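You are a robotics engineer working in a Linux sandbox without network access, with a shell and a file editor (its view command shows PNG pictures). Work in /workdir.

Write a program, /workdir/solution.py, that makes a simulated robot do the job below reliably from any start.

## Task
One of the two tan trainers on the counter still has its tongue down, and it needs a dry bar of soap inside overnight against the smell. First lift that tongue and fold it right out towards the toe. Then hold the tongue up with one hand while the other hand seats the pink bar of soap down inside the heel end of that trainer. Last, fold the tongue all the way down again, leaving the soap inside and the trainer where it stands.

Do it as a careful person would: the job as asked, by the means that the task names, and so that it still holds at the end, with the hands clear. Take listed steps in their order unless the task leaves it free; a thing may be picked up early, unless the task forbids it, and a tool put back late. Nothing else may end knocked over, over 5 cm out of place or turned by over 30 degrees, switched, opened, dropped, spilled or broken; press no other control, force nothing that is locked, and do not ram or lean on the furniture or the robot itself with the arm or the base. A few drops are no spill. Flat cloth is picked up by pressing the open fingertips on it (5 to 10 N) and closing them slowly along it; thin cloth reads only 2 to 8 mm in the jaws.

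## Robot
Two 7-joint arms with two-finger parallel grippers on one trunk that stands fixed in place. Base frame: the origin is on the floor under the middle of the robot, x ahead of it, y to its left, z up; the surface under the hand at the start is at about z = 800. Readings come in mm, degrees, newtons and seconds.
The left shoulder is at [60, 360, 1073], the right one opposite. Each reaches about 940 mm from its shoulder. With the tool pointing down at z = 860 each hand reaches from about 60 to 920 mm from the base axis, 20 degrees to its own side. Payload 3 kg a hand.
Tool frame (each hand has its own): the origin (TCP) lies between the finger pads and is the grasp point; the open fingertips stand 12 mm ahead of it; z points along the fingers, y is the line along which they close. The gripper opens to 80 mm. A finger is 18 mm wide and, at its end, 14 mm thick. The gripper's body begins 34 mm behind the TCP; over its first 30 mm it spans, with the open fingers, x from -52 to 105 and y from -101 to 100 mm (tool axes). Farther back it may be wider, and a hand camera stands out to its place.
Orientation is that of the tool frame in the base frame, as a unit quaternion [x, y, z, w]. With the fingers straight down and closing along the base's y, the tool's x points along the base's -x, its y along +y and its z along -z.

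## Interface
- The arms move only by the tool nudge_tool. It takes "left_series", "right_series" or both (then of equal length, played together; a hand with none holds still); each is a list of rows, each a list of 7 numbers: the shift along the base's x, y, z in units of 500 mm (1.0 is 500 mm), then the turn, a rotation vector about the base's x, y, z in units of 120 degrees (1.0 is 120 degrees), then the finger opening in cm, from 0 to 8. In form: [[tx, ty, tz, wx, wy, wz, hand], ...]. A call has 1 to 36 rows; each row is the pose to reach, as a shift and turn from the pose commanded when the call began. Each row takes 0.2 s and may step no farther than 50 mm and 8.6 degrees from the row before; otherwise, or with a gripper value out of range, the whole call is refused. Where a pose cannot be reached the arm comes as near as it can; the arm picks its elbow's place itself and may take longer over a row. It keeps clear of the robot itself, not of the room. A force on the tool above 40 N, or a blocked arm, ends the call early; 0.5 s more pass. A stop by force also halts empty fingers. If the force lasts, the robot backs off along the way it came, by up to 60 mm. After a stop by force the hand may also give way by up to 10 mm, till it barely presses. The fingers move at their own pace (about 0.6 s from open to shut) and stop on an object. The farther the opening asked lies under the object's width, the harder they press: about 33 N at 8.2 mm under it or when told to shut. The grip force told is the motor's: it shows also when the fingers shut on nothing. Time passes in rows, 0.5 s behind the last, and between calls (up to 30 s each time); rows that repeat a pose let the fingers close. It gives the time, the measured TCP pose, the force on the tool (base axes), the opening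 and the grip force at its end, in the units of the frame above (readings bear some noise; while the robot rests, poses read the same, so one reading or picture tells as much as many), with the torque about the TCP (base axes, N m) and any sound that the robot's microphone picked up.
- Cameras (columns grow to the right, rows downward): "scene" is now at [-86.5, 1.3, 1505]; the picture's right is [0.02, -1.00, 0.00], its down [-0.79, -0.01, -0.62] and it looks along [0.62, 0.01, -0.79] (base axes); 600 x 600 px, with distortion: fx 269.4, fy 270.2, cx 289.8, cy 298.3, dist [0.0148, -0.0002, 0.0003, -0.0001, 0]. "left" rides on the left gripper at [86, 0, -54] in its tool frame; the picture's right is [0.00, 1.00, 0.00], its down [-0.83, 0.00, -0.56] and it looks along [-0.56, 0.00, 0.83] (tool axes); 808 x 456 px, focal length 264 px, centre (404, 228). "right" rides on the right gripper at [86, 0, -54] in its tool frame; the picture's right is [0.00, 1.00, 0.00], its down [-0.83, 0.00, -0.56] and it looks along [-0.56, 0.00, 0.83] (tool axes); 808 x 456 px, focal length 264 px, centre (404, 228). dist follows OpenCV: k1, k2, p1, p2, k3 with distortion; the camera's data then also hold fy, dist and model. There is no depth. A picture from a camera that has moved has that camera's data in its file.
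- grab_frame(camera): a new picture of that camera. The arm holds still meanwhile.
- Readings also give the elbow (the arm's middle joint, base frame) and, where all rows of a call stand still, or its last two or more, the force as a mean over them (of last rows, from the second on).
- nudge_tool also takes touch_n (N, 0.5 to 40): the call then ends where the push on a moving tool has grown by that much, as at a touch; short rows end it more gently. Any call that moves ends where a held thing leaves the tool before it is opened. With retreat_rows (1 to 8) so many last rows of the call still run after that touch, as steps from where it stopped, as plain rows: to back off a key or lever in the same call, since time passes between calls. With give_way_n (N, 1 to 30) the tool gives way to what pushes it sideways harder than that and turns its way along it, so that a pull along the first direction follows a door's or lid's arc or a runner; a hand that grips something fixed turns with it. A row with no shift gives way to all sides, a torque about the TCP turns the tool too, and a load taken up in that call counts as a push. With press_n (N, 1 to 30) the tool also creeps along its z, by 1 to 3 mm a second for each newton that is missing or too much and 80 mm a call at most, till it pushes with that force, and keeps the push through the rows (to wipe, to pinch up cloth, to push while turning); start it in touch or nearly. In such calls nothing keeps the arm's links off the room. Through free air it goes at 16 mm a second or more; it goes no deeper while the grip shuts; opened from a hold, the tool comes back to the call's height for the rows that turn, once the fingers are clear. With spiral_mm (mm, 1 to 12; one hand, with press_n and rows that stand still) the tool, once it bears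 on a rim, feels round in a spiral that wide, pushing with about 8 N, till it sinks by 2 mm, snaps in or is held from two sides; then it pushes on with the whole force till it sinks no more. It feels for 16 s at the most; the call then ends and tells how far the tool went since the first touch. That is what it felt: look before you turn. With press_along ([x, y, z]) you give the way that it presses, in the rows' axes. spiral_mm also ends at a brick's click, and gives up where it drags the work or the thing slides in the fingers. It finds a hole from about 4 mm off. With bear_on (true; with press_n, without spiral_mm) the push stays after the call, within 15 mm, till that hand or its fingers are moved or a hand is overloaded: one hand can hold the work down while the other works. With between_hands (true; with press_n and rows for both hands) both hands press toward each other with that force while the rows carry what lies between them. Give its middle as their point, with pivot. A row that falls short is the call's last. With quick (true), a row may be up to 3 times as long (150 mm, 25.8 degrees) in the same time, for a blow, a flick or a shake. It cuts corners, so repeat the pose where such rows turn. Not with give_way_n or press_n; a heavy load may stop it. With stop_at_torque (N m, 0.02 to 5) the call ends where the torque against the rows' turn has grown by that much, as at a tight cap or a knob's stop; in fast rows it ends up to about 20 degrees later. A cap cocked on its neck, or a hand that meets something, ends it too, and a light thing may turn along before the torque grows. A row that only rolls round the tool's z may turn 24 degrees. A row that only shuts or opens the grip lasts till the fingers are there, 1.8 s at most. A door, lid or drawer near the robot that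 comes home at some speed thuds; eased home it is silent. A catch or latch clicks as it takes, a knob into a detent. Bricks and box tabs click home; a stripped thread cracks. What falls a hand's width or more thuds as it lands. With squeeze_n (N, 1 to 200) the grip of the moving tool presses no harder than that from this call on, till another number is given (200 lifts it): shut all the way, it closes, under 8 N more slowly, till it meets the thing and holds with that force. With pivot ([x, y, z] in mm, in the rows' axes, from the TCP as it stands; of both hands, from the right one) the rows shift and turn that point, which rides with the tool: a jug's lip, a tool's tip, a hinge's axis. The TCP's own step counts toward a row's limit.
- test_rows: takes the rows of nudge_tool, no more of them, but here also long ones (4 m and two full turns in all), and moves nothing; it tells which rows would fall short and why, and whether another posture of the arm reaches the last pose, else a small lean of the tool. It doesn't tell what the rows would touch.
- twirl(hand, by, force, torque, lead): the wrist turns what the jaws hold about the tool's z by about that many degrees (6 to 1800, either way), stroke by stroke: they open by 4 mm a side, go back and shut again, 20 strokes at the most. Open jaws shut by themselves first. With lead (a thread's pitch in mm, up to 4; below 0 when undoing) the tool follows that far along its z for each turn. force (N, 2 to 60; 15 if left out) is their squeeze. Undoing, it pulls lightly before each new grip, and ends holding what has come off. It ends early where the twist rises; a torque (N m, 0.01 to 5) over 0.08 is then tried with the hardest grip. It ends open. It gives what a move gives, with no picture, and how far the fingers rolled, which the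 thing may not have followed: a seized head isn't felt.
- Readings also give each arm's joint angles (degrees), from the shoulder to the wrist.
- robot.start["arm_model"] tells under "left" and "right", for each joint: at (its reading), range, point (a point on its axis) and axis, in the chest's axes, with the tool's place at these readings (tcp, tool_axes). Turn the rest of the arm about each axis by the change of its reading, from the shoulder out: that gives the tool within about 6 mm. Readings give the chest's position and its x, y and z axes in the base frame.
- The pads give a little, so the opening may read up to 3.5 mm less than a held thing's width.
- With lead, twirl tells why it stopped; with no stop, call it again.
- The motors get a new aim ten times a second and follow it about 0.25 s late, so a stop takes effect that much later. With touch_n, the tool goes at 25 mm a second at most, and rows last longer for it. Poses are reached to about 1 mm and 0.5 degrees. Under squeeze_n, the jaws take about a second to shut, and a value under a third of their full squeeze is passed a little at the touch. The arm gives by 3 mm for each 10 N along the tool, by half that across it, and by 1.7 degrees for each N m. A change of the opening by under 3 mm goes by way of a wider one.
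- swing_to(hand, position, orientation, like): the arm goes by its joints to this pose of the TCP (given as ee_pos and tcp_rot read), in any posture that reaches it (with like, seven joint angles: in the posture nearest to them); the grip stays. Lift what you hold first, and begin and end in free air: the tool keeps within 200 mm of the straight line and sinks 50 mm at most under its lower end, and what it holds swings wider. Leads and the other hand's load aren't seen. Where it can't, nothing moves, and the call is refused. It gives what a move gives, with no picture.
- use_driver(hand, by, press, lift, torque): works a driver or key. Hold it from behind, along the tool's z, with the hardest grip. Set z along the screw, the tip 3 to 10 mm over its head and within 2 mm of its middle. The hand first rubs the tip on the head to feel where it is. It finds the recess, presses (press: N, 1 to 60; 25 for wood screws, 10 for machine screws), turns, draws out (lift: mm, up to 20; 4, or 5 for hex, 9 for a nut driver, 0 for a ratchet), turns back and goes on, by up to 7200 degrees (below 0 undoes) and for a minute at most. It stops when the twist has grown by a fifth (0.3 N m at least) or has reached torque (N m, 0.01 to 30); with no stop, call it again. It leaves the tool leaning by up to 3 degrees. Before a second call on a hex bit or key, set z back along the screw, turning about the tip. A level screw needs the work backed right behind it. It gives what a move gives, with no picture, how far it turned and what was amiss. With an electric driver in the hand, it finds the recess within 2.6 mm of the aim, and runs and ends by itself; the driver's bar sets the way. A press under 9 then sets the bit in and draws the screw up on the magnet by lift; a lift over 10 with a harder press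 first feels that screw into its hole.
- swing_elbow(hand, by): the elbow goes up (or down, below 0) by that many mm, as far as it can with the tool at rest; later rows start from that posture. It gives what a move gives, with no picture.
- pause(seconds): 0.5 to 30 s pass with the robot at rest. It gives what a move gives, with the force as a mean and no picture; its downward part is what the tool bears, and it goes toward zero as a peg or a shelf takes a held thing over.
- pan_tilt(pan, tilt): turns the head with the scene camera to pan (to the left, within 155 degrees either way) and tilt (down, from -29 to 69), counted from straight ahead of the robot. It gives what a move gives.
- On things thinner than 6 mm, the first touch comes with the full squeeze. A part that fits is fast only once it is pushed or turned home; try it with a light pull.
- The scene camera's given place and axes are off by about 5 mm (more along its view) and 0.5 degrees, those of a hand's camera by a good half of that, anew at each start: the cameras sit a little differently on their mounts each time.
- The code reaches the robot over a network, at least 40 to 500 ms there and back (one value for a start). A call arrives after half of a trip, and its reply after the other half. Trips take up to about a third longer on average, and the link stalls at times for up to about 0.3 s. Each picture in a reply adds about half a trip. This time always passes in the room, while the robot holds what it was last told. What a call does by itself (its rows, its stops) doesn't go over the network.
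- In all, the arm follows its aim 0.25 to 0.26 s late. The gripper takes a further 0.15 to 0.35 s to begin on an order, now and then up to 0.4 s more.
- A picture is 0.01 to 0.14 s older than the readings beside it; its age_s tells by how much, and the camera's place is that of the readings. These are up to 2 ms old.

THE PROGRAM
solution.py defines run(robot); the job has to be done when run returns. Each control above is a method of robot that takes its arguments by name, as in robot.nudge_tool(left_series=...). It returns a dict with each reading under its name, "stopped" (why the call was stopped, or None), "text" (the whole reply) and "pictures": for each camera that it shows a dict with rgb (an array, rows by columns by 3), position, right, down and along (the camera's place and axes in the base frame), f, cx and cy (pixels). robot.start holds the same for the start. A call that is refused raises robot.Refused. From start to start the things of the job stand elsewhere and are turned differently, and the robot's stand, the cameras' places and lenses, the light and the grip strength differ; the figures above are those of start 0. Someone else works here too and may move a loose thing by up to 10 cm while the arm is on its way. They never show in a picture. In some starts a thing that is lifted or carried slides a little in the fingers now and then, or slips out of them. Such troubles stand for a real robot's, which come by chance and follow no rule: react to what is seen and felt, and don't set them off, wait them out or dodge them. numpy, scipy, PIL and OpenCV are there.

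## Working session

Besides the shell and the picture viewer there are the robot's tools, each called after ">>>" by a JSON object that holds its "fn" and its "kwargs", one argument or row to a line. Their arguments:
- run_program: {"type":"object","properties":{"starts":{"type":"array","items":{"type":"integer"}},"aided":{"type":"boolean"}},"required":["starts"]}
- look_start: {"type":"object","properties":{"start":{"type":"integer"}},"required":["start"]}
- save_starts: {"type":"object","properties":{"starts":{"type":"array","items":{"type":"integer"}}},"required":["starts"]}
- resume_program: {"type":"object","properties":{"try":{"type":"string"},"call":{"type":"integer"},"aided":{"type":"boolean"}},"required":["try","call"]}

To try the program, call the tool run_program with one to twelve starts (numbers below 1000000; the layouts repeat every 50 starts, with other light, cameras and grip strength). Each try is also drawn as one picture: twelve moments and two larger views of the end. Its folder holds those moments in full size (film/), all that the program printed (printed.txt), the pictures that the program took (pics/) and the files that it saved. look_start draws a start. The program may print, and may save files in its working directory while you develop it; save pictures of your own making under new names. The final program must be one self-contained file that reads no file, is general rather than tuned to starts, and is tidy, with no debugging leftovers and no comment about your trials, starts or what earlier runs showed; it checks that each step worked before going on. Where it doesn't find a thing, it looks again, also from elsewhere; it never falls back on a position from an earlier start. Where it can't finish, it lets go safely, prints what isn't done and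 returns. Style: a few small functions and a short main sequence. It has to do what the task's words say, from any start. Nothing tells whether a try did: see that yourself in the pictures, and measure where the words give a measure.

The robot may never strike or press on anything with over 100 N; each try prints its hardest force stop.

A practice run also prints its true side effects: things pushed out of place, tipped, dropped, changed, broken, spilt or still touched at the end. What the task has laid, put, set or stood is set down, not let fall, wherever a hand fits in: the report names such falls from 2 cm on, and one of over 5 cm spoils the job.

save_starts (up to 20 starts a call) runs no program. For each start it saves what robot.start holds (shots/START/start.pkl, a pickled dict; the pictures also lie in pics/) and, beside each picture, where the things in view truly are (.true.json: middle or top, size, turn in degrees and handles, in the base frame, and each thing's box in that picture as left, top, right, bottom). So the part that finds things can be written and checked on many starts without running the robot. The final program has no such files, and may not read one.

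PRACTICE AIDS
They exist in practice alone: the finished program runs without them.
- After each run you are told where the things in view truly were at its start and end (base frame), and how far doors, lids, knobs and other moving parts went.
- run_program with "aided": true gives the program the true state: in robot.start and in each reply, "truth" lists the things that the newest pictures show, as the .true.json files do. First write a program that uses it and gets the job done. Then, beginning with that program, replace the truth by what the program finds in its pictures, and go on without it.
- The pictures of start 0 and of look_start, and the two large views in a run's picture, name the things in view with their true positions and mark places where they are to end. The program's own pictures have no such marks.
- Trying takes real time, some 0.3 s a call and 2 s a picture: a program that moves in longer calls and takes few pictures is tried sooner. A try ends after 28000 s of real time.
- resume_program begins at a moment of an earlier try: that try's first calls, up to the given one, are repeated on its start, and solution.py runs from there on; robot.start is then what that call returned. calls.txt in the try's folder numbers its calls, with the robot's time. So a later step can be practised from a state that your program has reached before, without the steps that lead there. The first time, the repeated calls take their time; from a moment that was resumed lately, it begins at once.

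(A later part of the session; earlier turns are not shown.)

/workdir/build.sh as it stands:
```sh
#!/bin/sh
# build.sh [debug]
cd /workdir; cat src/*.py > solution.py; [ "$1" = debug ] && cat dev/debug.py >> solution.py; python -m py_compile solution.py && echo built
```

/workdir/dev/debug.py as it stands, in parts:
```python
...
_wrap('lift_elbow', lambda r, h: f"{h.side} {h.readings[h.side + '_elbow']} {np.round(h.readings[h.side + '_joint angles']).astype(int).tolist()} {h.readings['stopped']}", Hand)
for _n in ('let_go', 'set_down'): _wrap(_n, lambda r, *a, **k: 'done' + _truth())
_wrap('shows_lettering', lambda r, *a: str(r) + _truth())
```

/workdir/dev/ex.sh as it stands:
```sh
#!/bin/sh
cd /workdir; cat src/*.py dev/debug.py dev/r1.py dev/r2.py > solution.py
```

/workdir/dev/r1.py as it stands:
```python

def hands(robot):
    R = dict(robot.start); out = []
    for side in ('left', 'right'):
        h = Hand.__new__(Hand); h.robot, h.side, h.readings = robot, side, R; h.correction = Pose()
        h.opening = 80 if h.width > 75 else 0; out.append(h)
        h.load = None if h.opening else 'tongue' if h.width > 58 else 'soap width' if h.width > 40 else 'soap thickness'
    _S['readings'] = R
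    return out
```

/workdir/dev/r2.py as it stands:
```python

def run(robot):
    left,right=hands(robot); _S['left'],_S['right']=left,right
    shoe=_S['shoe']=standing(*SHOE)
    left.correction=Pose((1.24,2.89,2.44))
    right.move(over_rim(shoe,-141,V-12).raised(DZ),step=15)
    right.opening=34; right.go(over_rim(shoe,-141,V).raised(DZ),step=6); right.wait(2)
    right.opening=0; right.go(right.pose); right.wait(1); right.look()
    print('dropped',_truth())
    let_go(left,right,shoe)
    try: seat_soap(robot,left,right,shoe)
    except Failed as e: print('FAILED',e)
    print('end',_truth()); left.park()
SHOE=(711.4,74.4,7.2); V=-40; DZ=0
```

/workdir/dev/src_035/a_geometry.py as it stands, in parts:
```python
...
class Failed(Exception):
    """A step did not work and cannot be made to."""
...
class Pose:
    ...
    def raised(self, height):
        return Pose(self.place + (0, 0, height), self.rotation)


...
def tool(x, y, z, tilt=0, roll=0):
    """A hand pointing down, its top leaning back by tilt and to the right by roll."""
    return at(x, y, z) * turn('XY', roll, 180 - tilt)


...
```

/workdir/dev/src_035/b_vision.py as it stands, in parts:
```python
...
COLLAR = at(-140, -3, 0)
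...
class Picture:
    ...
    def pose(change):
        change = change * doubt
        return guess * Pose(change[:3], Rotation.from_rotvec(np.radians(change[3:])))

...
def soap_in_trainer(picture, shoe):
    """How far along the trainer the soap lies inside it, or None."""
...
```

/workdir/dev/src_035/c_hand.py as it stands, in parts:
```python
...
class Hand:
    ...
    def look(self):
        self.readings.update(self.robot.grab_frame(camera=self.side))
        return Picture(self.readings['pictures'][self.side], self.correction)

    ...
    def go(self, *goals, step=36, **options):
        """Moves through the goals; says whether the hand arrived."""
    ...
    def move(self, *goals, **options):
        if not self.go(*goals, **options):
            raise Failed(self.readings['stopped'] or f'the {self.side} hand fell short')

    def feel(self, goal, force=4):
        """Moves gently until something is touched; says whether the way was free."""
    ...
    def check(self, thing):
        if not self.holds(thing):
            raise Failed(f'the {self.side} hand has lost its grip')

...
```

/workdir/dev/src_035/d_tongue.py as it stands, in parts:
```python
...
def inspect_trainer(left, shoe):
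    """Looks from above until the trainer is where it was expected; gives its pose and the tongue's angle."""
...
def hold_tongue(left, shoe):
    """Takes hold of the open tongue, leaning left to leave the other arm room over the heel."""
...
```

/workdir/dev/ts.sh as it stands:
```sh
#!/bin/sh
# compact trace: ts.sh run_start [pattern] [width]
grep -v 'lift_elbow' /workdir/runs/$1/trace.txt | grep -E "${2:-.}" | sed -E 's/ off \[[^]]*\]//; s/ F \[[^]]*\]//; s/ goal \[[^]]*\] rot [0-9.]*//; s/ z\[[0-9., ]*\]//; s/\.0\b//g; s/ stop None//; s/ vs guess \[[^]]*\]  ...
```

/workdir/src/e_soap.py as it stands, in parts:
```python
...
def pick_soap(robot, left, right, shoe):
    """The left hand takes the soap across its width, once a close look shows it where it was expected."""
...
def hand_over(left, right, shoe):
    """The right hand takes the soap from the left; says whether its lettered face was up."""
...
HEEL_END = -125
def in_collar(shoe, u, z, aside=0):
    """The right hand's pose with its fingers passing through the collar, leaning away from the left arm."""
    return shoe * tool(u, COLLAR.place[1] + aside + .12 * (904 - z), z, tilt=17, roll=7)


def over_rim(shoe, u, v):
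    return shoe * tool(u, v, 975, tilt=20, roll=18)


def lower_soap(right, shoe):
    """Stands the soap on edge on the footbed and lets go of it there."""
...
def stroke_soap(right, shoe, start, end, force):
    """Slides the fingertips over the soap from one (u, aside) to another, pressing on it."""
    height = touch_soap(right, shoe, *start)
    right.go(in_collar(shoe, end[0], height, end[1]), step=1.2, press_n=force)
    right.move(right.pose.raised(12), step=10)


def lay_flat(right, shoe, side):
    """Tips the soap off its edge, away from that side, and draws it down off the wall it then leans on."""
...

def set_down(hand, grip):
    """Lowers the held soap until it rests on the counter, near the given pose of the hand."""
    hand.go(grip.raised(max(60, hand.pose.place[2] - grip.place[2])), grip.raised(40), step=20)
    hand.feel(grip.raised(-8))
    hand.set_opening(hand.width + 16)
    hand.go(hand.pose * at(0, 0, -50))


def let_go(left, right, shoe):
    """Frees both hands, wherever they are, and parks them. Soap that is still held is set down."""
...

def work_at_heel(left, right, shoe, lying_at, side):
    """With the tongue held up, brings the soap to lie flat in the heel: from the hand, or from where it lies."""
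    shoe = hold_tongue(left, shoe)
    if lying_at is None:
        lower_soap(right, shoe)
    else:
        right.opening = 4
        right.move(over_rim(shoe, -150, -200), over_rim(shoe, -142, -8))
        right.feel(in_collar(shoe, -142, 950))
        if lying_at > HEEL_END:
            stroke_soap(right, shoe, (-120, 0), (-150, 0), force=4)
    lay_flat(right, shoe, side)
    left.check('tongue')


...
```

View /tmp/a.png

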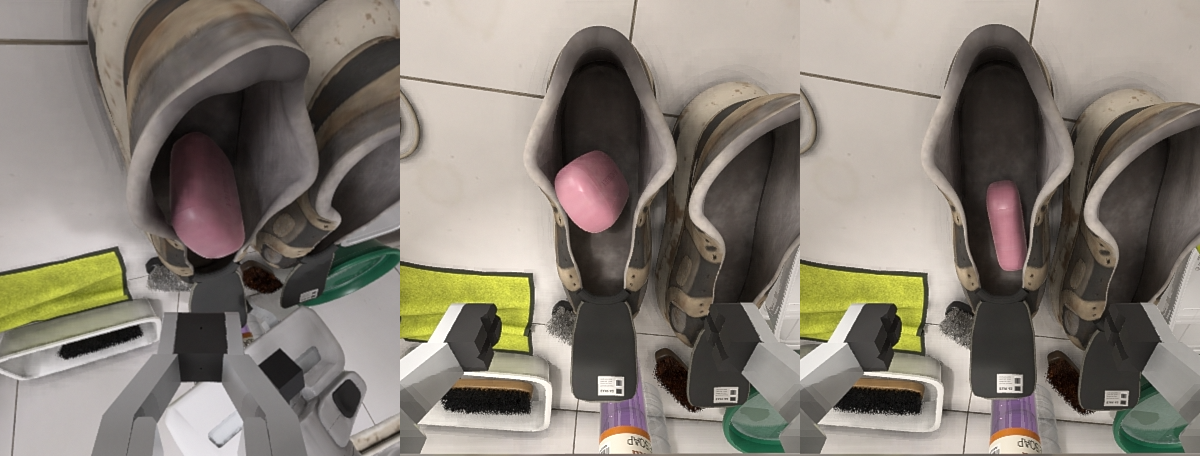

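```bash
cd /workdir && python - <<'E'
def sub(f,a,b):
    s=open(f).read(); assert s.count(a)==1,(f,a,s.count(a)); open(f,'w').write(s.replace(a,b))
S='src/e_soap.py'
sub(S,'''def set_down''','''def draw_back(left, shoe, u):
    """Slides soap that has come to lie too far forward in the trainer back towards the heel."""
    def fingertips(u, z):
        return shoe * tool(u, COLLAR.place[1], z, tilt=-5)

    u = min(u + 5, -55)
    left.opening = 4
    left.move(fingertips(u, 965))
    left.feel(fingertips(u, 868), force=3)
    left.go(fingertips(-146, left.pose.place[2]), step=2, press_n=4)
    left.move(left.pose.raised(40), step=10)
    left.move(fingertips(-140, 990))
    left.opening = 80


def set_down''')
s=open(S).read(); i=s.index('def work_at_heel')
s=s[:i]+'''def work_at_heel(left, right, shoe, side):
    """With the tongue held up, lowers the soap into the heel unless it is there already, and lays it flat."""
    shoe = hold_tongue(left, shoe)
    if right.load:
        lower_soap(right, shoe)
    else:
        right.opening = 4
        right.move(over_rim(shoe, -150, -200), over_rim(shoe, -142, -8))
        right.feel(in_collar(shoe, -142, 950))
    lay_flat(right, shoe, side)
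    left.check('tongue')


def seat_soap(robot, left, right, shoe):
    """Brings the soap into the heel, going on from what is seen whenever a step has gone wrong."""
    seated, face_up = False, True
    for _ in range(12):
        shoe, _ = inspect_trainer(left, shoe)
        lying_at = soap_in_trainer(left.look(), shoe)
        if seated and lying_at is not None and lying_at <= HEEL_END:
            return shoe
        seated = False
        try:
            if lying_at is None:
                pick_soap(robot, left, right, shoe)
                face_up = hand_over(left, right, shoe)
            elif lying_at > HEEL_END:
                draw_back(left, shoe, lying_at)
                continue
            work_at_heel(left, right, shoe, 1 if face_up else -1)
            seated = True
        except (Failed, robot.Refused) as trouble:
            print(f'Looking at the soap again: {trouble}.')
        let_go(left, right, shoe)
    raise Failed('the soap does not get into the heel')
'''
open(S,'w').write(s)
sub('dev/debug.py',"('let_go', 'set_down')","('let_go', 'set_down', 'draw_back')")
sub('dev/r2.py',"    right.move(over_rim(shoe,-141,V-12)","    if V is not None: drop(right,shoe)\n    rest(robot,left,right,shoe)\ndef drop(right,shoe):\n    right.move(over_rim(shoe,-141,V-12)")
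sub('dev/r2.py',"    let_go(left","def rest(robot,left,right,shoe):\n    let_go(left")
E
sed -i 's/V=-40/V=None/' dev/r2.py; dev/ex.sh; awk '$2>155 && $2<162' runs/036_start3/calls.txt;  awk '$2>318 && $2<324' runs/036_start3/calls.txt
```

```text
88 155.7 s nudge_tool
89 157.3 s swing_elbow
90 160.8 s nudge_tool
91 161.1 s grab_frame
180 319.0 s swing_elbow
181 323.2 s nudge_tool
182 323.4 s grab_frame
```

>>> {"fn": "resume_program", "kwargs": {
  "try": "036_start3",
  "call": 89,
  "aided": true
}}

```text
start 3: the program ran to its end; ended at 232 s after 41 calls; force stops 0; side effects: soap bar tipped; soap bar was dropped, not set down; bar of soap was let fall 9 cm into its place; picture: runs/037_start3/film.png
truly, at the start (base frame, mm): right shoe tongue middle [652.0, 64.0, 904.0], turned to -0.0 degrees (shut 0.0, open 160.0); bar of soap middle [480.0, -172.0, 815.0], turned -98.0 degrees; inside of the right trainer top [645.0, 61.0, 836.0], turned 8.0 degrees; left tan trainer middle [661.0, 192.0, 861.0], turned 10.0 degrees; tile cleaner bottle trigger middle [847.0, -306.0, 1025.0], turned to -0.0 degrees (shut 0.0, open 20.0); shoelace middle [583.0, -191.0, 802.0]; right tan trainer middle [644.0, 63.0, 861.0], turned 8.0 degrees; toothbrush middle [688.0, 338.0, 863.0], turned 51.0 degrees; left shoe tongue middle [786.0, 214.0, 892.0], turned to 159.7 degrees (shut 0.0, open 160.0); shoelace middle [582.0, -336.0, 802.0]; dial middle [720.0, -350.0, 848.0], turned to 0.0 degrees (shut 0.0, open 355.0); clear plastic box middle [697.0, 336.0, 830.0], turned -78.0 degrees; sponge middle [750.0, -265.0, 816.0]; kitchen timer middle [720.0, -350.0, 817.0], turned -100.0 degrees; clear lid middle [696.0, 341.0, 802.0], turned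 -78.0 degrees; bottle cap middle [904.0, 126.0, 1028.0], turned -140.0 degrees
truly, at the end (base frame, mm): right shoe tongue middle [769.0, 83.0, 900.0], turned to 152.5 degrees (shut 0.0, open 160.0); bar of soap middle [564.0, 57.0, 851.0], turned -164.0 degrees; inside of the right trainer top [645.0, 64.0, 836.0], turned 8.0 degrees; dryer door middle [596.0, -606.0, 1022.0], turned to 0.0 degrees (shut 0.0, open 115.0); shoelace middle [582.0, -336.0, 802.0]; shoelace middle [583.0, -191.0, 802.0]; toothbrush middle [688.0, 338.0, 863.0], turned 51.0 degrees; dial middle [720.0, -350.0, 848.0], turned to 0.0 degrees (shut 0.0, open 355.0)
truly, parts that move: right shoe tongue turns from 0 (shut) to 160 (open) degrees: -0 at the start, -0 to 152.6 on the way, 152.5 at the end; tile cleaner bottle trigger turns from 0 (shut) to 20 (open) degrees: -0 at the start, -0 to -0 on the way, -0 at the end; left shoe tongue turns from 0 (shut) to 160 (open) degrees: 159.7 at the start, 159.7 to 159.7 on the way, 159.7 at the end; dial turns from 0 (shut) to 355 (open) degrees: 0 at the start, 0 to 0 on the way, 0 at the end; dryer door turns from 0 (shut) to 115 (open) degrees: 0 at the start, 0 to 0 on the way, 0 at the end
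end  | soap [-148.1, 1.0, 851.0] y-164 t175 z[832.0, 870.0] tongue 152.5 [-0.8, 0.3]
```

>>> {"fn": "resume_program", "kwargs": {
  "try": "036_start3",
  "call": 180,
  "aided": true
}}

```text
start 3: the program ran to its end; ended at 394 s after 41 calls; force stops 0; side effects: soap bar tipped; soap bar was dropped, not set down; bar of soap was let fall 9 cm into its place; picture: runs/038_start3/film.png
truly, at the start (base frame, mm): right shoe tongue middle [652.0, 64.0, 904.0], turned to -0.0 degrees (shut 0.0, open 160.0); bar of soap middle [480.0, -172.0, 815.0], turned -98.0 degrees; inside of the right trainer top [645.0, 61.0, 836.0], turned 8.0 degrees; left tan trainer middle [661.0, 192.0, 861.0], turned 10.0 degrees; tile cleaner bottle trigger middle [847.0, -306.0, 1025.0], turned to -0.0 degrees (shut 0.0, open 20.0); shoelace middle [583.0, -191.0, 802.0]; right tan trainer middle [644.0, 63.0, 861.0], turned 8.0 degrees; toothbrush middle [688.0, 338.0, 863.0], turned 51.0 degrees; left shoe tongue middle [786.0, 214.0, 892.0], turned to 159.7 degrees (shut 0.0, open 160.0); shoelace middle [582.0, -336.0, 802.0]; dial middle [720.0, -350.0, 848.0], turned to 0.0 degrees (shut 0.0, open 355.0); clear plastic box middle [697.0, 336.0, 830.0], turned -78.0 degrees; sponge middle [750.0, -265.0, 816.0]; kitchen timer middle [720.0, -350.0, 817.0], turned -100.0 degrees; clear lid middle [696.0, 341.0, 802.0], turned -78.0 degrees; bottle cap middle [904.0, 126.0, 1028.0], turned -140.0 degrees
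truly, at the end (base frame, mm): right shoe tongue middle [767.0, 84.0, 900.0], turned to 152.8 degrees (shut 0.0, open 160.0); bar of soap middle [557.0, 51.0, 852.0], turned -161.0 degrees; inside of the right trainer top [643.0, 61.0, 836.0], turned 9.0 degrees; dryer door middle [596.0, -606.0, 1022.0], turned to 0.0 degrees (shut 0.0, open 115.0); shoelace middle [582.0, -336.0, 802.0]; shoelace middle [583.0, -191.0, 802.0]; toothbrush middle [688.0, 338.0, 863.0], turned 51.0 degrees
truly, parts that move: right shoe tongue turns from 0 (shut) to 160 (open) degrees: -0 at the start, -0 to 152.8 on the way, 152.8 at the end; tile cleaner bottle trigger turns from 0 (shut) to 20 (open) degrees: -0 at the start, -0 to -0 on the way, -0 at the end; left shoe tongue turns from 0 (shut) to 160 (open) degrees: 159.7 at the start, 159.7 to 159.7 on the way, 159.7 at the end; dial turns from 0 (shut) to 355 (open) degrees: 0 at the start, 0 to 0 on the way, 0 at the end; dryer door turns from 0 (shut) to 115 (open) degrees: 0 at the start, 0 to 0 on the way, 0 at the end
end  | soap [-153.1, 1.1, 852.0] y-161 t175 z[833.0, 870.0] tongue 152.8 [-0.2, 0.3]
```

```bash
cd /workdir && for r in 037 038; do dev/ts.sh ${r}_start3 'feel|go |soap_in|RAISED' 120 | head -26; echo; done
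```

```text
 157 let_go done | soap [-149,1,851] y-166 t169 tongue 152 [-1,0]
 161 soap_in_trainer -149 | soap [-148,1,851] y-166 t169 tongue 152 [-0,-0]
 174 feel left True at [86,1,911] w 79 | soap [-148,1,851] y-166 t169 tongue 152 [-0,-0]
 185 feel right True at [-142,-9,949] w 4 | soap [-148,1,851] y-166 t169 tongue 152 [-0,0]
 196 feel right False at [-142,0,880] w 4 | soap [-148,1,851] y-164 t175 tongue 152 [-0,0]
 220 let_go done | soap [-147,1,851] y-164 t175 tongue 152 [-0,0]
 223 soap_in_trainer -147 | soap [-148,1,851] y-164 t175 tongue 152 [-0,0]

 318 let_go done | soap [-156,-3,852] y-161 t175 tongue 152 [-3,0]
 322 soap_in_trainer -152 | soap [-153,1,852] y-161 t175 tongue 152 [-0,-0]
 336 feel left True at [87,0,909] w 79 | soap [-153,1,852] y-161 t175 tongue 152 [-0,-0]
 347 feel right True at [-143,-8,951] w 3 | soap [-153,1,852] y-161 t175 tongue 152 [-0,0]
 358 feel right False at [-141,-0,880] w 3 | soap [-153,1,852] y-161 t175 tongue 152 [-0,0]
 381 let_go done | soap [-153,1,852] y-161 t175 tongue 152 [-0,0]
 385 soap_in_trainer -151 | soap [-153,1,852] y-161 t175 tongue 152 [-0,0]
```

```bash
cd /workdir; awk '$2>135 && $2<143' runs/035_start3/calls.txt;  awk '$2>183 && $2<189' runs/035_start3/calls.txt; python - <<'E'
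s=open('/workdir/dev/r2.py').read()
s=s.replace("    if V is not None: drop(right,shoe)\n","""    if V is not None: drop(right,shoe)
    else:
        right.load=None; right.opening=4
        right.move(in_collar(shoe,-142,925),step=10)
        for _ in range(2): stroke_soap(right,shoe,(-148,0),(-116,0),force=3)
""")
open('/workdir/dev/r2.py','w').write(s)
E
dev/ex.sh
```

```text
78 136.8 s pause
79 138.3 s nudge_tool
80 139.9 s nudge_tool
81 141.1 s pause
105 183.8 s pause
106 185.0 s nudge_tool
107 186.3 s pause
108 187.7 s pause
```

>>> {"fn": "resume_program", "kwargs": {
  "try": "035_start3",
  "call": 79,
  "aided": true
}}

```text
start 3: the program ran to its end; ended at 310 s after 92 calls; force stops 0; side effects: none; picture: runs/039_start3/film.png
truly, at the start (base frame, mm): right shoe tongue middle [652.0, 64.0, 904.0], turned to -0.0 degrees (shut 0.0, open 160.0); bar of soap middle [480.0, -172.0, 815.0], turned -98.0 degrees; inside of the right trainer top [645.0, 61.0, 836.0], turned 8.0 degrees; left tan trainer middle [661.0, 192.0, 861.0], turned 10.0 degrees; tile cleaner bottle trigger middle [847.0, -306.0, 1025.0], turned to -0.0 degrees (shut 0.0, open 20.0); shoelace middle [583.0, -191.0, 802.0]; right tan trainer middle [644.0, 63.0, 861.0], turned 8.0 degrees; toothbrush middle [688.0, 338.0, 863.0], turned 51.0 degrees; left shoe tongue middle [786.0, 214.0, 892.0], turned to 159.7 degrees (shut 0.0, open 160.0); shoelace middle [582.0, -336.0, 802.0]; dial middle [720.0, -350.0, 848.0], turned to 0.0 degrees (shut 0.0, open 355.0); clear plastic box middle [697.0, 336.0, 830.0], turned -78.0 degrees; sponge middle [750.0, -265.0, 816.0]; kitchen timer middle [720.0, -350.0, 817.0], turned -100.0 degrees; clear lid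 middle [696.0, 341.0, 802.0], turned -78.0 degrees; bottle cap middle [904.0, 126.0, 1028.0], turned -140.0 degrees
truly, at the end (base frame, mm): right shoe tongue middle [769.0, 83.0, 900.0], turned to 152.3 degrees (shut 0.0, open 160.0); bar of soap middle [567.0, 51.0, 851.0], turned -178.0 degrees; inside of the right trainer top [645.0, 63.0, 836.0], turned 8.0 degrees; dryer door middle [596.0, -606.0, 1022.0], turned to 0.0 degrees (shut 0.0, open 115.0); shoelace middle [582.0, -336.0, 802.0]; shoelace middle [583.0, -191.0, 802.0]; toothbrush middle [688.0, 338.0, 863.0], turned 51.0 degrees
truly, parts that move: right shoe tongue turns from 0 (shut) to 160 (open) degrees: -0 at the start, -0 to 152.5 on the way, 152.3 at the end; tile cleaner bottle trigger turns from 0 (shut) to 20 (open) degrees: -0 at the start, -0 to -0 on the way, -0 at the end; left shoe tongue turns from 0 (shut) to 160 (open) degrees: 159.7 at the start, 159.7 to 159.7 on the way, 159.7 at the end; dial turns from 0 (shut) to 355 (open) degrees: 0 at the start, 0 to 0 on the way, 0 at the end; dryer door turns from 0 (shut) to 115 (open) degrees: 0 at the start, 0 to 0 on the way, 0 at the end
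end  | soap [-145.6, -3.5, 851.0] y-178 t5 z[832.0, 870.0] tongue 152.3 [-0.7, -0.1]
```

>>> {"fn": "resume_program", "kwargs": {
  "try": "035_start3",
  "call": 108,
  "aided": true
}}

```text
start 3: the program ran to its end; ended at 346 s after 82 calls; force stops 0; side effects: none; picture: runs/040_start3/film.png
truly, at the start (base frame, mm): right shoe tongue middle [652.0, 64.0, 904.0], turned to -0.0 degrees (shut 0.0, open 160.0); bar of soap middle [480.0, -172.0, 815.0], turned -98.0 degrees; inside of the right trainer top [645.0, 61.0, 836.0], turned 8.0 degrees; left tan trainer middle [661.0, 192.0, 861.0], turned 10.0 degrees; tile cleaner bottle trigger middle [847.0, -306.0, 1025.0], turned to -0.0 degrees (shut 0.0, open 20.0); shoelace middle [583.0, -191.0, 802.0]; right tan trainer middle [644.0, 63.0, 861.0], turned 8.0 degrees; toothbrush middle [688.0, 338.0, 863.0], turned 51.0 degrees; left shoe tongue middle [786.0, 214.0, 892.0], turned to 159.7 degrees (shut 0.0, open 160.0); shoelace middle [582.0, -336.0, 802.0]; dial middle [720.0, -350.0, 848.0], turned to 0.0 degrees (shut 0.0, open 355.0); clear plastic box middle [697.0, 336.0, 830.0], turned -78.0 degrees; sponge middle [750.0, -265.0, 816.0]; kitchen timer middle [720.0, -350.0, 817.0], turned -100.0 degrees; clear lid middle [696.0, 341.0, 802.0], turned -78.0 degrees; bottle cap middle [904.0, 126.0, 1028.0], turned -140.0 degrees
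truly, at the end (base frame, mm): right shoe tongue middle [769.0, 85.0, 899.0], turned to 153.0 degrees (shut 0.0, open 160.0); bar of soap middle [573.0, 54.0, 850.0], turned -178.0 degrees; inside of the right trainer top [645.0, 64.0, 836.0], turned 9.0 degrees; dryer door middle [596.0, -606.0, 1022.0], turned to 0.0 degrees (shut 0.0, open 115.0); shoelace middle [582.0, -336.0, 802.0]; shoelace middle [583.0, -191.0, 802.0]; toothbrush middle [688.0, 338.0, 863.0], turned 51.0 degrees; dial middle [720.0, -350.0, 848.0], turned to 0.0 degrees (shut 0.0, open 355.0)
truly, parts that move: right shoe tongue turns from 0 (shut) to 160 (open) degrees: -0 at the start, -0 to 153 on the way, 153 at the end; tile cleaner bottle trigger turns from 0 (shut) to 20 (open) degrees: -0 at the start, -0 to -0 on the way, -0 at the end; left shoe tongue turns from 0 (shut) to 160 (open) degrees: 159.7 at the start, 159.7 to 159.7 on the way, 159.7 at the end; dial turns from 0 (shut) to 355 (open) degrees: 0 at the start, 0 to 0 on the way, 0 at the end; dryer door turns from 0 (shut) to 115 (open) degrees: 0 at the start, 0 to 0 on the way, 0 at the end
end  | soap [-139.4, -1.1, 850.0] y-178 t5 z[831.0, 869.0] tongue 153.0 [-0.5, 0.3]
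```

```bash
cd /workdir && for r in 039 040; do dev/ts.sh ${r}_start3 'feel|go |soap_in|RAISED' 120 | sed -n '/let_go/,$p' | head -22; echo; done
```

```text
 196 let_go done | soap [-143,5,864] y-176 t96 tongue 152 [-1,0]
 200 soap_in_trainer -139 | soap [-142,7,864] y-176 t96 tongue 152 [-0,0]
 214 feel left True at [88,0,910] w 80 | soap [-142,7,864] y-176 t96 tongue 152 [-0,0]
 225 feel right True at [-142,-8,950] w 4 | soap [-142,7,864] y-176 t96 tongue 152 [-0,0]
 235 feel right False at [-142,-3,905] w 4 | soap [-141,7,864] y-176 t96 tongue 152 [-0,0]
 243 feel right False at [-142,11,907] w 4 | soap [-140,8,863] y-176 t96 tongue 152 [-0,0]
 249 go right True at [-141,-20,904] w 4 | soap [-140,-5,863] y-175 t66 tongue 152 [-0,0]
 260 feel right False at [-137,-6,880] w 4 | soap [-137,-9,850] y-178 t5 tongue 152 [-0,0]
 263 go right True at [-145,0,880] w 4 | soap [-145,-2,851] y-178 t6 tongue 152 [-0,0]
 274 feel right False at [-141,-0,880] w 4 | soap [-145,-3,851] y-178 t5 tongue 152 [-0,0]
 299 let_go done | soap [-145,-3,851] y-178 t5 tongue 152 [-0,0]
 302 soap_in_trainer -144 | soap [-145,-3,851] y-178 t5 tongue 152 [-0,-0]

 248 let_go done tongue 152 [-0,0]
 251 soap_in_trainer -118 | soap [-116,0,848] y-178 t5 tongue 152 [-0,0]
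 266 feel left False at [-113,-2,881] w 3 | soap [-116,0,848] y-179 t5 tongue 152 [-0,-1]
 270 go left True at [-145,-2,877] w 3 | soap [-140,-1,850] y-179 t5 tongue 152 [-1,-0]
 275 soap_in_trainer -140 | soap [-140,-1,850] y-179 t5 tongue 152 [-1,-0]
 287 feel left True at [87,2,909] w 79 | soap [-140,-1,850] y-179 t5 tongue 152 [-1,-0]
 299 feel right True at [-141,-8,950] w 3 | soap [-140,-1,850] y-178 t5 tongue 152 [-0,2]
 310 feel right False at [-142,0,880] w 3 | soap [-139,-0,850] y-178 t5 tongue 152 [-0,2]
 334 let_go done | soap [-139,-0,850] y-178 t5 tongue 153 [-0,2]
 337 soap_in_trainer -139 | soap [-139,-1,850] y-178 t5 tongue 153 [-0,0]
```

```bash
cd /workdir && ls runs | tail -4 && grep -c "def draw_back" src/e_soap.py && ./build.sh debug
```

```text
037_start3
038_start3
039_start3
040_start3
1
built
```

>>> {"fn": "run_program", "kwargs": {
  "starts": [52,58,73,81,83,92,67,95],
  "aided": true
}}

```text
start 52: the program ran to its end; ended at 264 s after 175 calls; force stops 0; side effects: none; picture: runs/041_start52/film.png
truly, at the start (base frame, mm): right shoe tongue middle [602.0, 65.0, 904.0], turned to -0.0 degrees (shut 0.0, open 160.0); bar of soap middle [409.0, -176.0, 815.0], turned -67.0 degrees; inside of the right trainer top [595.0, 61.0, 836.0], turned 8.0 degrees; tile cleaner bottle trigger middle [797.0, -306.0, 1025.0], turned to -0.0 degrees (shut 0.0, open 20.0); dial middle [670.0, -350.0, 848.0], turned to 0.0 degrees (shut 0.0, open 355.0); shoelace middle [533.0, -191.0, 802.0]; shoelace middle [532.0, -335.0, 802.0]; left shoe tongue middle [736.0, 214.0, 892.0], turned to 159.7 degrees (shut 0.0, open 160.0); kitchen timer middle [670.0, -350.0, 817.0], turned -100.0 degrees; bottle cap middle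 [854.0, 126.0, 1028.0], turned -140.0 degrees; sponge middle [700.0, -265.0, 816.0]; dryer door middle [546.0, -606.0, 1022.0], turned to 0.0 degrees (shut 0.0, open 115.0); left tan trainer middle [611.0, 192.0, 861.0], turned 10.0 degrees; tile cleaner bottle middle [810.0, -340.0, 935.0], turned -70.0 degrees; toothbrush middle [638.0, 338.0, 863.0], turned 51.0 degrees; right tan trainer middle [594.0, 63.0, 861.0], turned 8.0 degrees
truly, at the end (base frame, mm): right shoe tongue middle [601.0, 62.0, 904.0], turned to -0.0 degrees (shut 0.0, open 160.0); bar of soap middle [518.0, 48.0, 851.0], turned -2.0 degrees; inside of the right trainer top [594.0, 59.0, 836.0], turned 8.0 degrees; dryer door middle [546.0, -606.0, 1022.0], turned to 0.0 degrees (shut 0.0, open 115.0); shoelace middle [532.0, -335.0, 802.0]; toothbrush middle [638.0, 338.0, 863.0], turned 51.0 degrees; shoelace middle [533.0, -191.0, 802.0]; dial middle [670.0, -350.0, 848.0], turned to 0.0 degrees (shut 0.0, open 355.0); clear plastic box middle [647.0, 337.0, 830.0], turned -78.0 degrees; kitchen timer middle [670.0, -350.0, 817.0], turned -100.0 degrees; clear lid middle [646.0, 341.0, 802.0], turned -78.0 degrees; tile cleaner bottle trigger middle [797.0, -306.0, 1025.0], turned to -0.0 degrees (shut 0.0, open 20.0); left tan trainer middle [611.0, 192.0, 861.0], turned 10.0 degrees; dark grey rag middle [489.0, 715.0, 807.0]
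truly, parts that move: right shoe tongue turns from 0 (shut) to 160 (open) degrees: -0 at the start, -0 to 160 on the way, -0 at the end; tile cleaner bottle trigger turns from 0 (shut) to 20 (open) degrees: -0 at the start, -0 to -0 on the way, -0 at the end; dial turns from 0 (shut) to 355 (open) degrees: 0 at the start, 0 to 0 on the way, 0 at the end; left shoe tongue turns from 0 (shut) to 160 (open) degrees: 159.7 at the start, 159.7 to 159.7 on the way, 159.7 at the end; dryer door turns from 0 (shut) to 115 (open) degrees: 0 at the start, 0 to 0 on the way, 0 at the end; spray switch turns from 0 (shut) to 22 (open) degrees: -0 at the start, -0 to -0 on the way, -0 at the end
Done: the soap lies in the heel and the tongue is down.

start 58: the program ran to its end; ended at 324 s after 202 calls; force stops 1, the hardest at 40 N; side effects: none; picture: runs/041_start58/film.png
truly, at the start (base frame, mm): right shoe tongue middle [652.0, 64.0, 904.0], turned to -0.0 degrees (shut 0.0, open 160.0); bar of soap middle [450.0, -211.0, 815.0], turned -104.0 degrees; inside of the right trainer top [645.0, 61.0, 836.0], turned 8.0 degrees; tile cleaner bottle trigger middle [847.0, -306.0, 1025.0], turned to -0.0 degrees (shut 0.0, open 20.0); toothbrush middle [688.0, 338.0, 863.0], turned 51.0 degrees; left shoe tongue middle [786.0, 214.0, 892.0], turned to 159.7 degrees (shut 0.0, open 160.0); spray switch middle [799.0, 637.0, 1125.0], turned to -0.0 degrees (shut 0.0, open 22.0); clear plastic box middle [697.0, 336.0, 830.0], turned -78.0 degrees; spray head middle [819.0, 633.0, 1105.0], turned to 0.0 degrees (shut -25.0, open 30.0); left tan trainer middle [661.0, 192.0, 861.0], turned 10.0 degrees; bottle cap middle [904.0, 126.0, 1028.0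], turned -140.0 degrees; clear lid middle [696.0, 341.0, 802.0], turned -78.0 degrees; shoelace middle [583.0, -191.0, 802.0]; dial middle [720.0, -350.0, 848.0], turned to 0.0 degrees (shut 0.0, open 355.0); shoelace middle [582.0, -336.0, 802.0]; dryer door middle [596.0, -606.0, 1022.0], turned to 0.0 degrees (shut 0.0, open 115.0)
truly, at the end (base frame, mm): right shoe tongue middle [653.0, 63.0, 904.0], turned to -0.0 degrees (shut 0.0, open 160.0); bar of soap middle [565.0, 45.0, 851.0], turned 179.0 degrees; inside of the right trainer top [646.0, 60.0, 836.0], turned 8.0 degrees; dryer door middle [596.0, -606.0, 1022.0], turned to 0.0 degrees (shut 0.0, open 115.0); shoelace middle [582.0, -336.0, 802.0]; shoelace middle [583.0, -191.0, 802.0]; toothbrush middle [688.0, 338.0, 863.0], turned 51.0 degrees
truly, parts that move: right shoe tongue turns from 0 (shut) to 160 (open) degrees: -0 at the start, -0 to 160 on the way, -0 at the end; tile cleaner bottle trigger turns from 0 (shut) to 20 (open) degrees: -0 at the start, -0 to -0 on the way, -0 at the end; left shoe tongue turns from 0 (shut) to 160 (open) degrees: 159.7 at the start, 159.7 to 159.7 on the way, 159.7 at the end; spray switch turns from 0 (shut) to 22 (open) degrees: -0 at the start, -0 to -0 on the way, -0 at the end; spray head turns from -25 (shut) to 30 (open) degrees: 0 at the start, 0 to 0 on the way, 0 at the end; dial turns from 0 (shut) to 355 (open) degrees: 0 at the start, 0 to 0 on the way, 0 at the end; dryer door turns from 0 (shut) to 115 (open) degrees: 0 at the start, 0 to 0 on the way, 0 at the end
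Looking at the soap again: stopped in row 3 (left hand): the held thing left the tool; the commanded pose is now the measured one.
Done: the soap lies in the heel and the tongue is down.

start 73: the program ran to its end; ended at 330 s after 174 calls; force stops 0; side effects: none; picture: runs/041_start73/film.png
truly, at the start (base frame, mm): right shoe tongue middle [652.0, 64.0, 904.0], turned to -0.0 degrees (shut 0.0, open 160.0); bar of soap middle [472.0, -214.0, 815.0], turned 122.0 degrees; inside of the right trainer top [645.0, 61.0, 836.0], turned 8.0 degrees; toothbrush middle [688.0, 338.0, 863.0], turned 51.0 degrees; tile cleaner bottle trigger middle [847.0, -306.0, 1025.0], turned to -0.0 degrees (shut 0.0, open 20.0); shoelace middle [583.0, -191.0, 802.0]; left tan trainer middle [661.0, 192.0, 861.0], turned 10.0 degrees; shoelace middle [582.0, -336.0, 802.0]; left shoe tongue middle [786.0, 214.0, 892.0], turned to 159.7 degrees (shut 0.0, open 160.0); clear plastic box middle [697.0, 336.0, 830.0], turned -78.0 degrees; dial middle [720.0, -350.0, 848.0], turned to 0.0 degrees (shut 0.0, open 355.0); dryer door middle [596.0, -606.0, 1022.0], turned to 0.0 degrees (shut 0.0, open 115.0); clear lid middle [696.0, 341.0, 802.0], turned -78.0 degrees; kitchen timer middle [720.0, -350.0, 817.0], turned -100.0 degrees; sponge middle [750.0, -265.0, 816.0]; bottle cap middle [904.0, 126.0, 1028.0], turned -140.0 degrees
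truly, at the end (base frame, mm): right shoe tongue middle [655.0, 65.0, 904.0], turned to -0.0 degrees (shut 0.0, open 160.0); bar of soap middle [568.0, 47.0, 851.0], turned -180.0 degrees; inside of the right trainer top [648.0, 62.0, 836.0], turned 8.0 degrees; dryer door middle [596.0, -606.0, 1022.0], turned to 0.0 degrees (shut 0.0, open 115.0); shoelace middle [582.0, -336.0, 802.0]; shoelace middle [583.0, -191.0, 802.0]; toothbrush middle [688.0, 338.0, 863.0], turned 51.0 degrees
truly, parts that move: right shoe tongue turns from 0 (shut) to 160 (open) degrees: -0 at the start, -0 to 158.1 on the way, -0 at the end; tile cleaner bottle trigger turns from 0 (shut) to 20 (open) degrees: -0 at the start, -0 to -0 on the way, -0 at the end; left shoe tongue turns from 0 (shut) to 160 (open) degrees: 159.7 at the start, 159.7 to 159.7 on the way, 159.7 at the end; dial turns from 0 (shut) to 355 (open) degrees: 0 at the start, 0 to 0 on the way, 0 at the end; dryer door turns from 0 (shut) to 115 (open) degrees: 0 at the start, 0 to 0 on the way, 0 at the end
Done: the soap lies in the heel and the tongue is down.

start 81: the program ran to its end; ended at 276 s after 157 calls; force stops 0; side effects: none; picture: runs/041_start81/film.png
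truly, at the start (base frame, mm): right shoe tongue middle [702.0, 14.0, 904.0], turned to -0.0 degrees (shut 0.0, open 160.0); bar of soap middle [458.0, -180.0, 815.0], turned -100.0 degrees; inside of the right trainer top [695.0, 11.0, 836.0], turned 8.0 degrees; shoelace middle [633.0, -241.0, 802.0]; tile cleaner bottle trigger middle [897.0, -356.0, 1025.0], turned to -0.0 degrees (shut 0.0, open 20.0); shoelace middle [632.0, -386.0, 802.0]; dial middle [770.0, -400.0, 848.0], turned to 0.0 degrees (shut 0.0, open 355.0); sponge middle [800.0, -315.0, 816.0]; right tan trainer middle [694.0, 13.0, 861.0], turned 8.0 degrees; kitchen timer middle [770.0, -400.0, 817.0], turned -100.0 degrees; toothbrush middle [738.0, 288.0, 863.0], turned 51.0 degrees; left tan trainer middle [711.0, 142.0, 861.0], turned 10.0 degrees; tile cleaner bottle middle [910.0, -390.0, 935.0], turned -70.0 degrees; left shoe tongue middle [836.0, 164.0, 892.0], turned to 159.7 degrees (shut 0.0, open 160.0); yellow-green cloth middle [882.0, -158.0, 806.0]; clear plastic box middle [747.0, 286.0, 830.0], turned -78.0 degrees
truly, at the end (base frame, mm): right shoe tongue middle [700.0, 16.0, 904.0], turned to -0.0 degrees (shut 0.0, open 160.0); bar of soap middle [613.0, -2.0, 851.0], turned 179.0 degrees; inside of the right trainer top [694.0, 12.0, 836.0], turned 8.0 degrees; shoelace middle [632.0, -386.0, 802.0]; shoelace middle [633.0, -241.0, 802.0]; dryer door middle [645.0, -656.0, 1022.0], turned to 0.0 degrees (shut 0.0, open 115.0)
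truly, parts that move: right shoe tongue turns from 0 (shut) to 160 (open) degrees: -0 at the start, -0 to 159 on the way, -0 at the end; tile cleaner bottle trigger turns from 0 (shut) to 20 (open) degrees: -0 at the start, -0 to -0 on the way, -0 at the end; dial turns from 0 (shut) to 355 (open) degrees: 0 at the start, 0 to 0 on the way, 0 at the end; left shoe tongue turns from 0 (shut) to 160 (open) degrees: 159.7 at the start, 159.7 to 159.7 on the way, 159.7 at the end; dryer door turns from 0 (shut) to 115 (open) degrees: 0 at the start, 0 to 0 on the way, 0 at the end
Done: the soap lies in the heel and the tongue is down.

start 83: the program ran to its end; ended at 271 s after 157 calls; force stops 0; side effects: none; picture: runs/041_start83/film.png
truly, at the start (base frame, mm): right shoe tongue middle [602.0, 114.0, 904.0], turned to -0.0 degrees (shut 0.0, open 160.0); bar of soap middle [401.0, -72.0, 815.0], turned 112.0 degrees; inside of the right trainer top [595.0, 111.0, 836.0], turned 8.0 degrees; tile cleaner bottle trigger middle [797.0, -256.0, 1025.0], turned to -0.0 degrees (shut 0.0, open 20.0); shoelace middle [533.0, -141.0, 802.0]; dial middle [670.0, -300.0, 848.0], turned to 0.0 degrees (shut 0.0, open 355.0); sponge middle [700.0, -215.0, 816.0]; shoelace middle [532.0, -286.0, 802.0]; kitchen timer middle [670.0, -300.0, 817.0], turned -100.0 degrees; tile cleaner bottle middle [810.0, -290.0, 935.0], turned -70.0 degrees; left tan trainer middle [611.0, 242.0, 861.0], turned 10.0 degrees; right tan trainer middle [594.0, 113.0, 861.0], turned 8.0 degrees; dryer door middle [546.0, -556.0, 1022.0], turned to 0.0 degrees (shut 0.0, open 115.0); left shoe tongue middle [736.0, 264.0, 892.0], turned to 159.7 degrees (shut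 0.0, open 160.0); yellow-green cloth middle [782.0, -58.0, 806.0]; toothbrush middle [638.0, 388.0, 863.0], turned 51.0 degrees
truly, at the end (base frame, mm): right shoe tongue middle [610.0, 114.0, 904.0], turned to -0.0 degrees (shut 0.0, open 160.0); bar of soap middle [524.0, 97.0, 851.0], turned 179.0 degrees; inside of the right trainer top [604.0, 111.0, 836.0], turned 8.0 degrees; dryer door middle [546.0, -556.0, 1022.0], turned to 0.0 degrees (shut 0.0, open 115.0); shoelace middle [532.0, -286.0, 802.0]; toothbrush middle [638.0, 388.0, 863.0], turned 51.0 degrees; clear plastic box middle [647.0, 386.0, 830.0], turned -78.0 degrees; dial middle [670.0, -300.0, 848.0], turned to 0.0 degrees (shut 0.0, open 355.0); shoelace middle [533.0, -141.0, 802.0]; left tan trainer middle [611.0, 242.0, 861.0], turned 10.0 degrees; clear lid middle [646.0, 391.0, 802.0], turned -78.0 degrees; kitchen timer middle [670.0, -300.0, 817.0], turned -100.0 degrees; dryer heat knob middle [546.0, -625.0, 836.0], turned to 0.0 degrees (shut 0.0, open 90.0); tile cleaner bottle trigger middle [797.0, -256.0, 1025.0], turned to -0.0 degrees (shut 0.0, open 20.0)
truly, parts that move: right shoe tongue turns from 0 (shut) to 160 (open) degrees: -0 at the start, -0 to 159.6 on the way, -0 at the end; tile cleaner bottle trigger turns from 0 (shut) to 20 (open) degrees: -0 at the start, -0 to -0 on the way, -0 at the end; dial turns from 0 (shut) to 355 (open) degrees: 0 at the start, 0 to 0 on the way, 0 at the end; dryer door turns from 0 (shut) to 115 (open) degrees: 0 at the start, 0 to 0 on the way, 0 at the end; left shoe tongue turns from 0 (shut) to 160 (open) degrees: 159.7 at the start, 159.7 to 159.7 on the way, 159.7 at the end; dryer heat knob turns from 0 (shut)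 to 90 (open) degrees: 0 at the start, 0 to 0 on the way, 0 at the end
Done: the soap lies in the heel and the tongue is down.

start 92: the program ran to its end; ended at 833 s after 539 calls; force stops 0; side effects: none; picture: runs/041_start92/film.png
truly, at the start (base frame, mm): right shoe tongue middle [652.0, 15.0, 904.0], turned to -0.0 degrees (shut 0.0, open 160.0); bar of soap middle [468.0, -209.0, 815.0], turned 129.0 degrees; inside of the right trainer top [645.0, 11.0, 836.0], turned 8.0 degrees; toothbrush middle [688.0, 288.0, 863.0], turned 51.0 degrees; tile cleaner bottle trigger middle [847.0, -356.0, 1025.0], turned to -0.0 degrees (shut 0.0, open 20.0); left shoe tongue middle [786.0, 164.0, 892.0], turned to 159.7 degrees (shut 0.0, open 160.0); clear plastic box middle [697.0, 287.0, 830.0], turned -78.0 degrees; spray switch middle [799.0, 587.0, 1125.0], turned to -0.0 degrees (shut 0.0, open 22.0); left tan trainer middle [661.0, 142.0, 861.0], turned 10.0 degrees; spray head middle [819.0, 583.0, 1105.0], turned to 0.0 degrees (shut -25.0, open 30.0); clear lid middle [696.0, 291.0, 802.0], turned -78.0 degrees; bottle cap middle [904.0, 76.0, 1028.0], turned -140.0 degrees; shoelace middle [583.0, -241.0, 802.0]; dial middle [720.0, -400.0, 848.0], turned to 0.0 degrees (shut 0.0, open 355.0); shoelace middle [582.0, -385.0, 802.0]; bottle cap middle [992.0, 117.0, 1118.0], turned -125.0 degrees
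truly, at the end (base frame, mm): right shoe tongue middle [651.0, 12.0, 904.0], turned to -0.0 degrees (shut 0.0, open 160.0); bar of soap middle [571.0, 2.0, 851.0], turned -2.0 degrees; inside of the right trainer top [644.0, 9.0, 836.0], turned 6.0 degrees; shoelace middle [582.0, -385.0, 802.0]; dryer door middle [596.0, -656.0, 1022.0], turned to 0.0 degrees (shut 0.0, open 115.0); shoelace middle [583.0, -241.0, 802.0]; dark grey rag middle [539.0, 665.0, 807.0]; toothbrush middle [688.0, 288.0, 863.0], turned 51.0 degrees
truly, parts that move: right shoe tongue turns from 0 (shut) to 160 (open) degrees: -0 at the start, -0 to 160 on the way, -0 at the end; tile cleaner bottle trigger turns from 0 (shut) to 20 (open) degrees: -0 at the start, -0 to -0 on the way, -0 at the end; left shoe tongue turns from 0 (shut) to 160 (open) degrees: 159.7 at the start, 159.7 to 159.7 on the way, 159.7 at the end; spray switch turns from 0 (shut) to 22 (open) degrees: -0 at the start, -0 to -0 on the way, -0 at the end; spray head turns from -25 (shut) to 30 (open) degrees: 0 at the start, 0 to 0 on the way, 0 at the end; dial turns from 0 (shut) to 355 (open) degrees: 0 at the start, 0 to 0 on the way, 0 at the end; dryer door turns from 0 (shut) to 115 (open) degrees: 0 at the start, 0 to 0 on the way, 0 at the end
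Looking at the soap again: the soap cannot be picked up.
Looking at the soap again: the soap cannot be picked up.
Looking at the soap again: stopped in row 20 (left hand): the held thing left the tool; the commanded pose is now the measured one.
Done: the soap lies in the heel and the tongue is down.

start 67: the program ran to its end; ended at 243 s after 156 calls; force stops 0; side effects: none; picture: runs/041_start67/film.png
truly, at the start (base frame, mm): right shoe tongue middle [652.0, 65.0, 904.0], turned to -0.0 degrees (shut 0.0, open 160.0); bar of soap middle [365.0, -69.0, 815.0], turned 79.0 degrees; inside of the right trainer top [645.0, 61.0, 836.0], turned 8.0 degrees; tile cleaner bottle trigger middle [847.0, -306.0, 1025.0], turned to -0.0 degrees (shut 0.0, open 20.0); shoelace middle [583.0, -191.0, 802.0]; shoelace middle [582.0, -335.0, 802.0]; dial middle [720.0, -350.0, 848.0], turned to 0.0 degrees (shut 0.0, open 355.0); dryer door middle [596.0, -606.0, 1022.0], turned to 0.0 degrees (shut 0.0, open 115.0); kitchen timer middle [720.0, -350.0, 817.0], turned -100.0 degrees; sponge middle [750.0, -265.0, 816.0]; toothbrush middle [688.0, 338.0, 863.0], turned 51.0 degrees; left tan trainer middle [661.0, 192.0, 861.0], turned 10.0 degrees; tile cleaner bottle middle [860.0, -340.0, 935.0], turned -70.0 degrees; clear plastic box middle [697.0, 337.0, 830.0], turned -78.0 degrees; left shoe tongue middle [786.0, 214.0, 892.0], turned to 159.7 degrees (shut 0.0, open 160.0); clear lid middle [696.0, 341.0, 802.0], turned -78.0 degrees
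truly, at the end (base frame, mm): right shoe tongue middle [650.0, 64.0, 904.0], turned to -0.0 degrees (shut 0.0, open 160.0); bar of soap middle [569.0, 47.0, 851.0], turned -1.0 degrees; inside of the right trainer top [643.0, 60.0, 836.0], turned 9.0 degrees; dryer door middle [596.0, -606.0, 1022.0], turned to 0.0 degrees (shut 0.0, open 115.0); shoelace middle [582.0, -335.0, 802.0]; shoelace middle [583.0, -191.0, 802.0]; toothbrush middle [688.0, 338.0, 863.0], turned 51.0 degrees
truly, parts that move: right shoe tongue turns from 0 (shut) to 160 (open) degrees: -0 at the start, -0 to 159.6 on the way, -0 at the end; tile cleaner bottle trigger turns from 0 (shut) to 20 (open) degrees: -0 at the start, -0 to -0 on the way, -0 at the end; dial turns from 0 (shut) to 355 (open) degrees: 0 at the start, 0 to 0 on the way, 0 at the end; dryer door turns from 0 (shut) to 115 (open) degrees: 0 at the start, 0 to 0 on the way, 0 at the end; left shoe tongue turns from 0 (shut) to 160 (open) degrees: 159.7 at the start, 159.7 to 159.7 on the way, 159.7 at the end
Done: the soap lies in the heel and the tongue is down.

start 95: the program ran to its end; ended at 270 s after 155 calls; force stops 0; side effects: none; picture: runs/041_start95/film.png
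truly, at the start (base frame, mm): right shoe tongue middle [602.0, 64.0, 904.0], turned to -0.0 degrees (shut 0.0, open 160.0); bar of soap middle [362.0, -136.0, 815.0], turned 69.0 degrees; inside of the right trainer top [595.0, 61.0, 836.0], turned 8.0 degrees; tile cleaner bottle trigger middle [797.0, -306.0, 1025.0], turned to -0.0 degrees (shut 0.0, open 20.0); dial middle [670.0, -350.0, 848.0], turned to 0.0 degrees (shut 0.0, open 355.0); toothbrush middle [638.0, 338.0, 863.0], turned 51.0 degrees; tile cleaner bottle middle [810.0, -340.0, 935.0], turned -70.0 degrees; left tan trainer middle [611.0, 192.0, 861.0], turned 10.0 degrees; sponge middle [700.0, -265.0, 816.0]; shoelace middle [533.0, -191.0, 802.0]; kitchen timer middle [670.0, -350.0, 817.0], turned -100.0 degrees; left shoe tongue middle [736.0, 214.0, 892.0], turned to 159.7 degrees (shut 0.0, open 160.0); shoelace middle [532.0, -336.0, 802.0]; clear plastic box middle [647.0, 336.0, 830.0], turned -78.0 degrees; dryer door middle [546.0, -606.0, 1022.0], turned to 0.0 degrees (shut 0.0, open 115.0); clear lid middle [646.0, 341.0, 802.0], turned -78.0 degrees
truly, at the end (base frame, mm): right shoe tongue middle [599.0, 64.0, 904.0], turned to -0.0 degrees (shut 0.0, open 160.0); bar of soap middle [519.0, 51.0, 851.0], turned 0.0 degrees; inside of the right trainer top [592.0, 61.0, 836.0], turned 8.0 degrees; dryer door middle [546.0, -606.0, 1022.0], turned to 0.0 degrees (shut 0.0, open 115.0); shoelace middle [532.0, -336.0, 802.0]; toothbrush middle [638.0, 338.0, 863.0], turned 51.0 degrees; shoelace middle [533.0, -191.0, 802.0]; dial middle [670.0, -350.0, 848.0], turned to 0.0 degrees (shut 0.0, open 355.0); clear plastic box middle [647.0, 336.0, 830.0], turned -78.0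 degrees; kitchen timer middle [670.0, -350.0, 817.0], turned -100.0 degrees; clear lid middle [646.0, 341.0, 802.0], turned -78.0 degrees; left tan trainer middle [611.0, 192.0, 861.0], turned 10.0 degrees; tile cleaner bottle trigger middle [797.0, -306.0, 1025.0], turned to -0.0 degrees (shut 0.0, open 20.0)
truly, parts that move: right shoe tongue turns from 0 (shut) to 160 (open) degrees: -0 at the start, -0 to 160 on the way, -0 at the end; tile cleaner bottle trigger turns from 0 (shut) to 20 (open) degrees: -0 at the start, -0 to -0 on the way, -0 at the end; dial turns from 0 (shut) to 355 (open) degrees: 0 at the start, 0 to 0 on the way, 0 at the end; left shoe tongue turns from 0 (shut) to 160 (open) degrees: 159.7 at the start, 159.7 to 159.7 on the way, 159.7 at the end; dryer door turns from 0 (shut) to 115 (open) degrees: 0 at the start, 0 to 0 on the way, 0 at the end; spray switch turns from 0 (shut) to 22 (open) degrees: -0 at the start, -0 to -0 on the way, -0 at the end
Done: the soap lies in the heel and the tongue is down.
```

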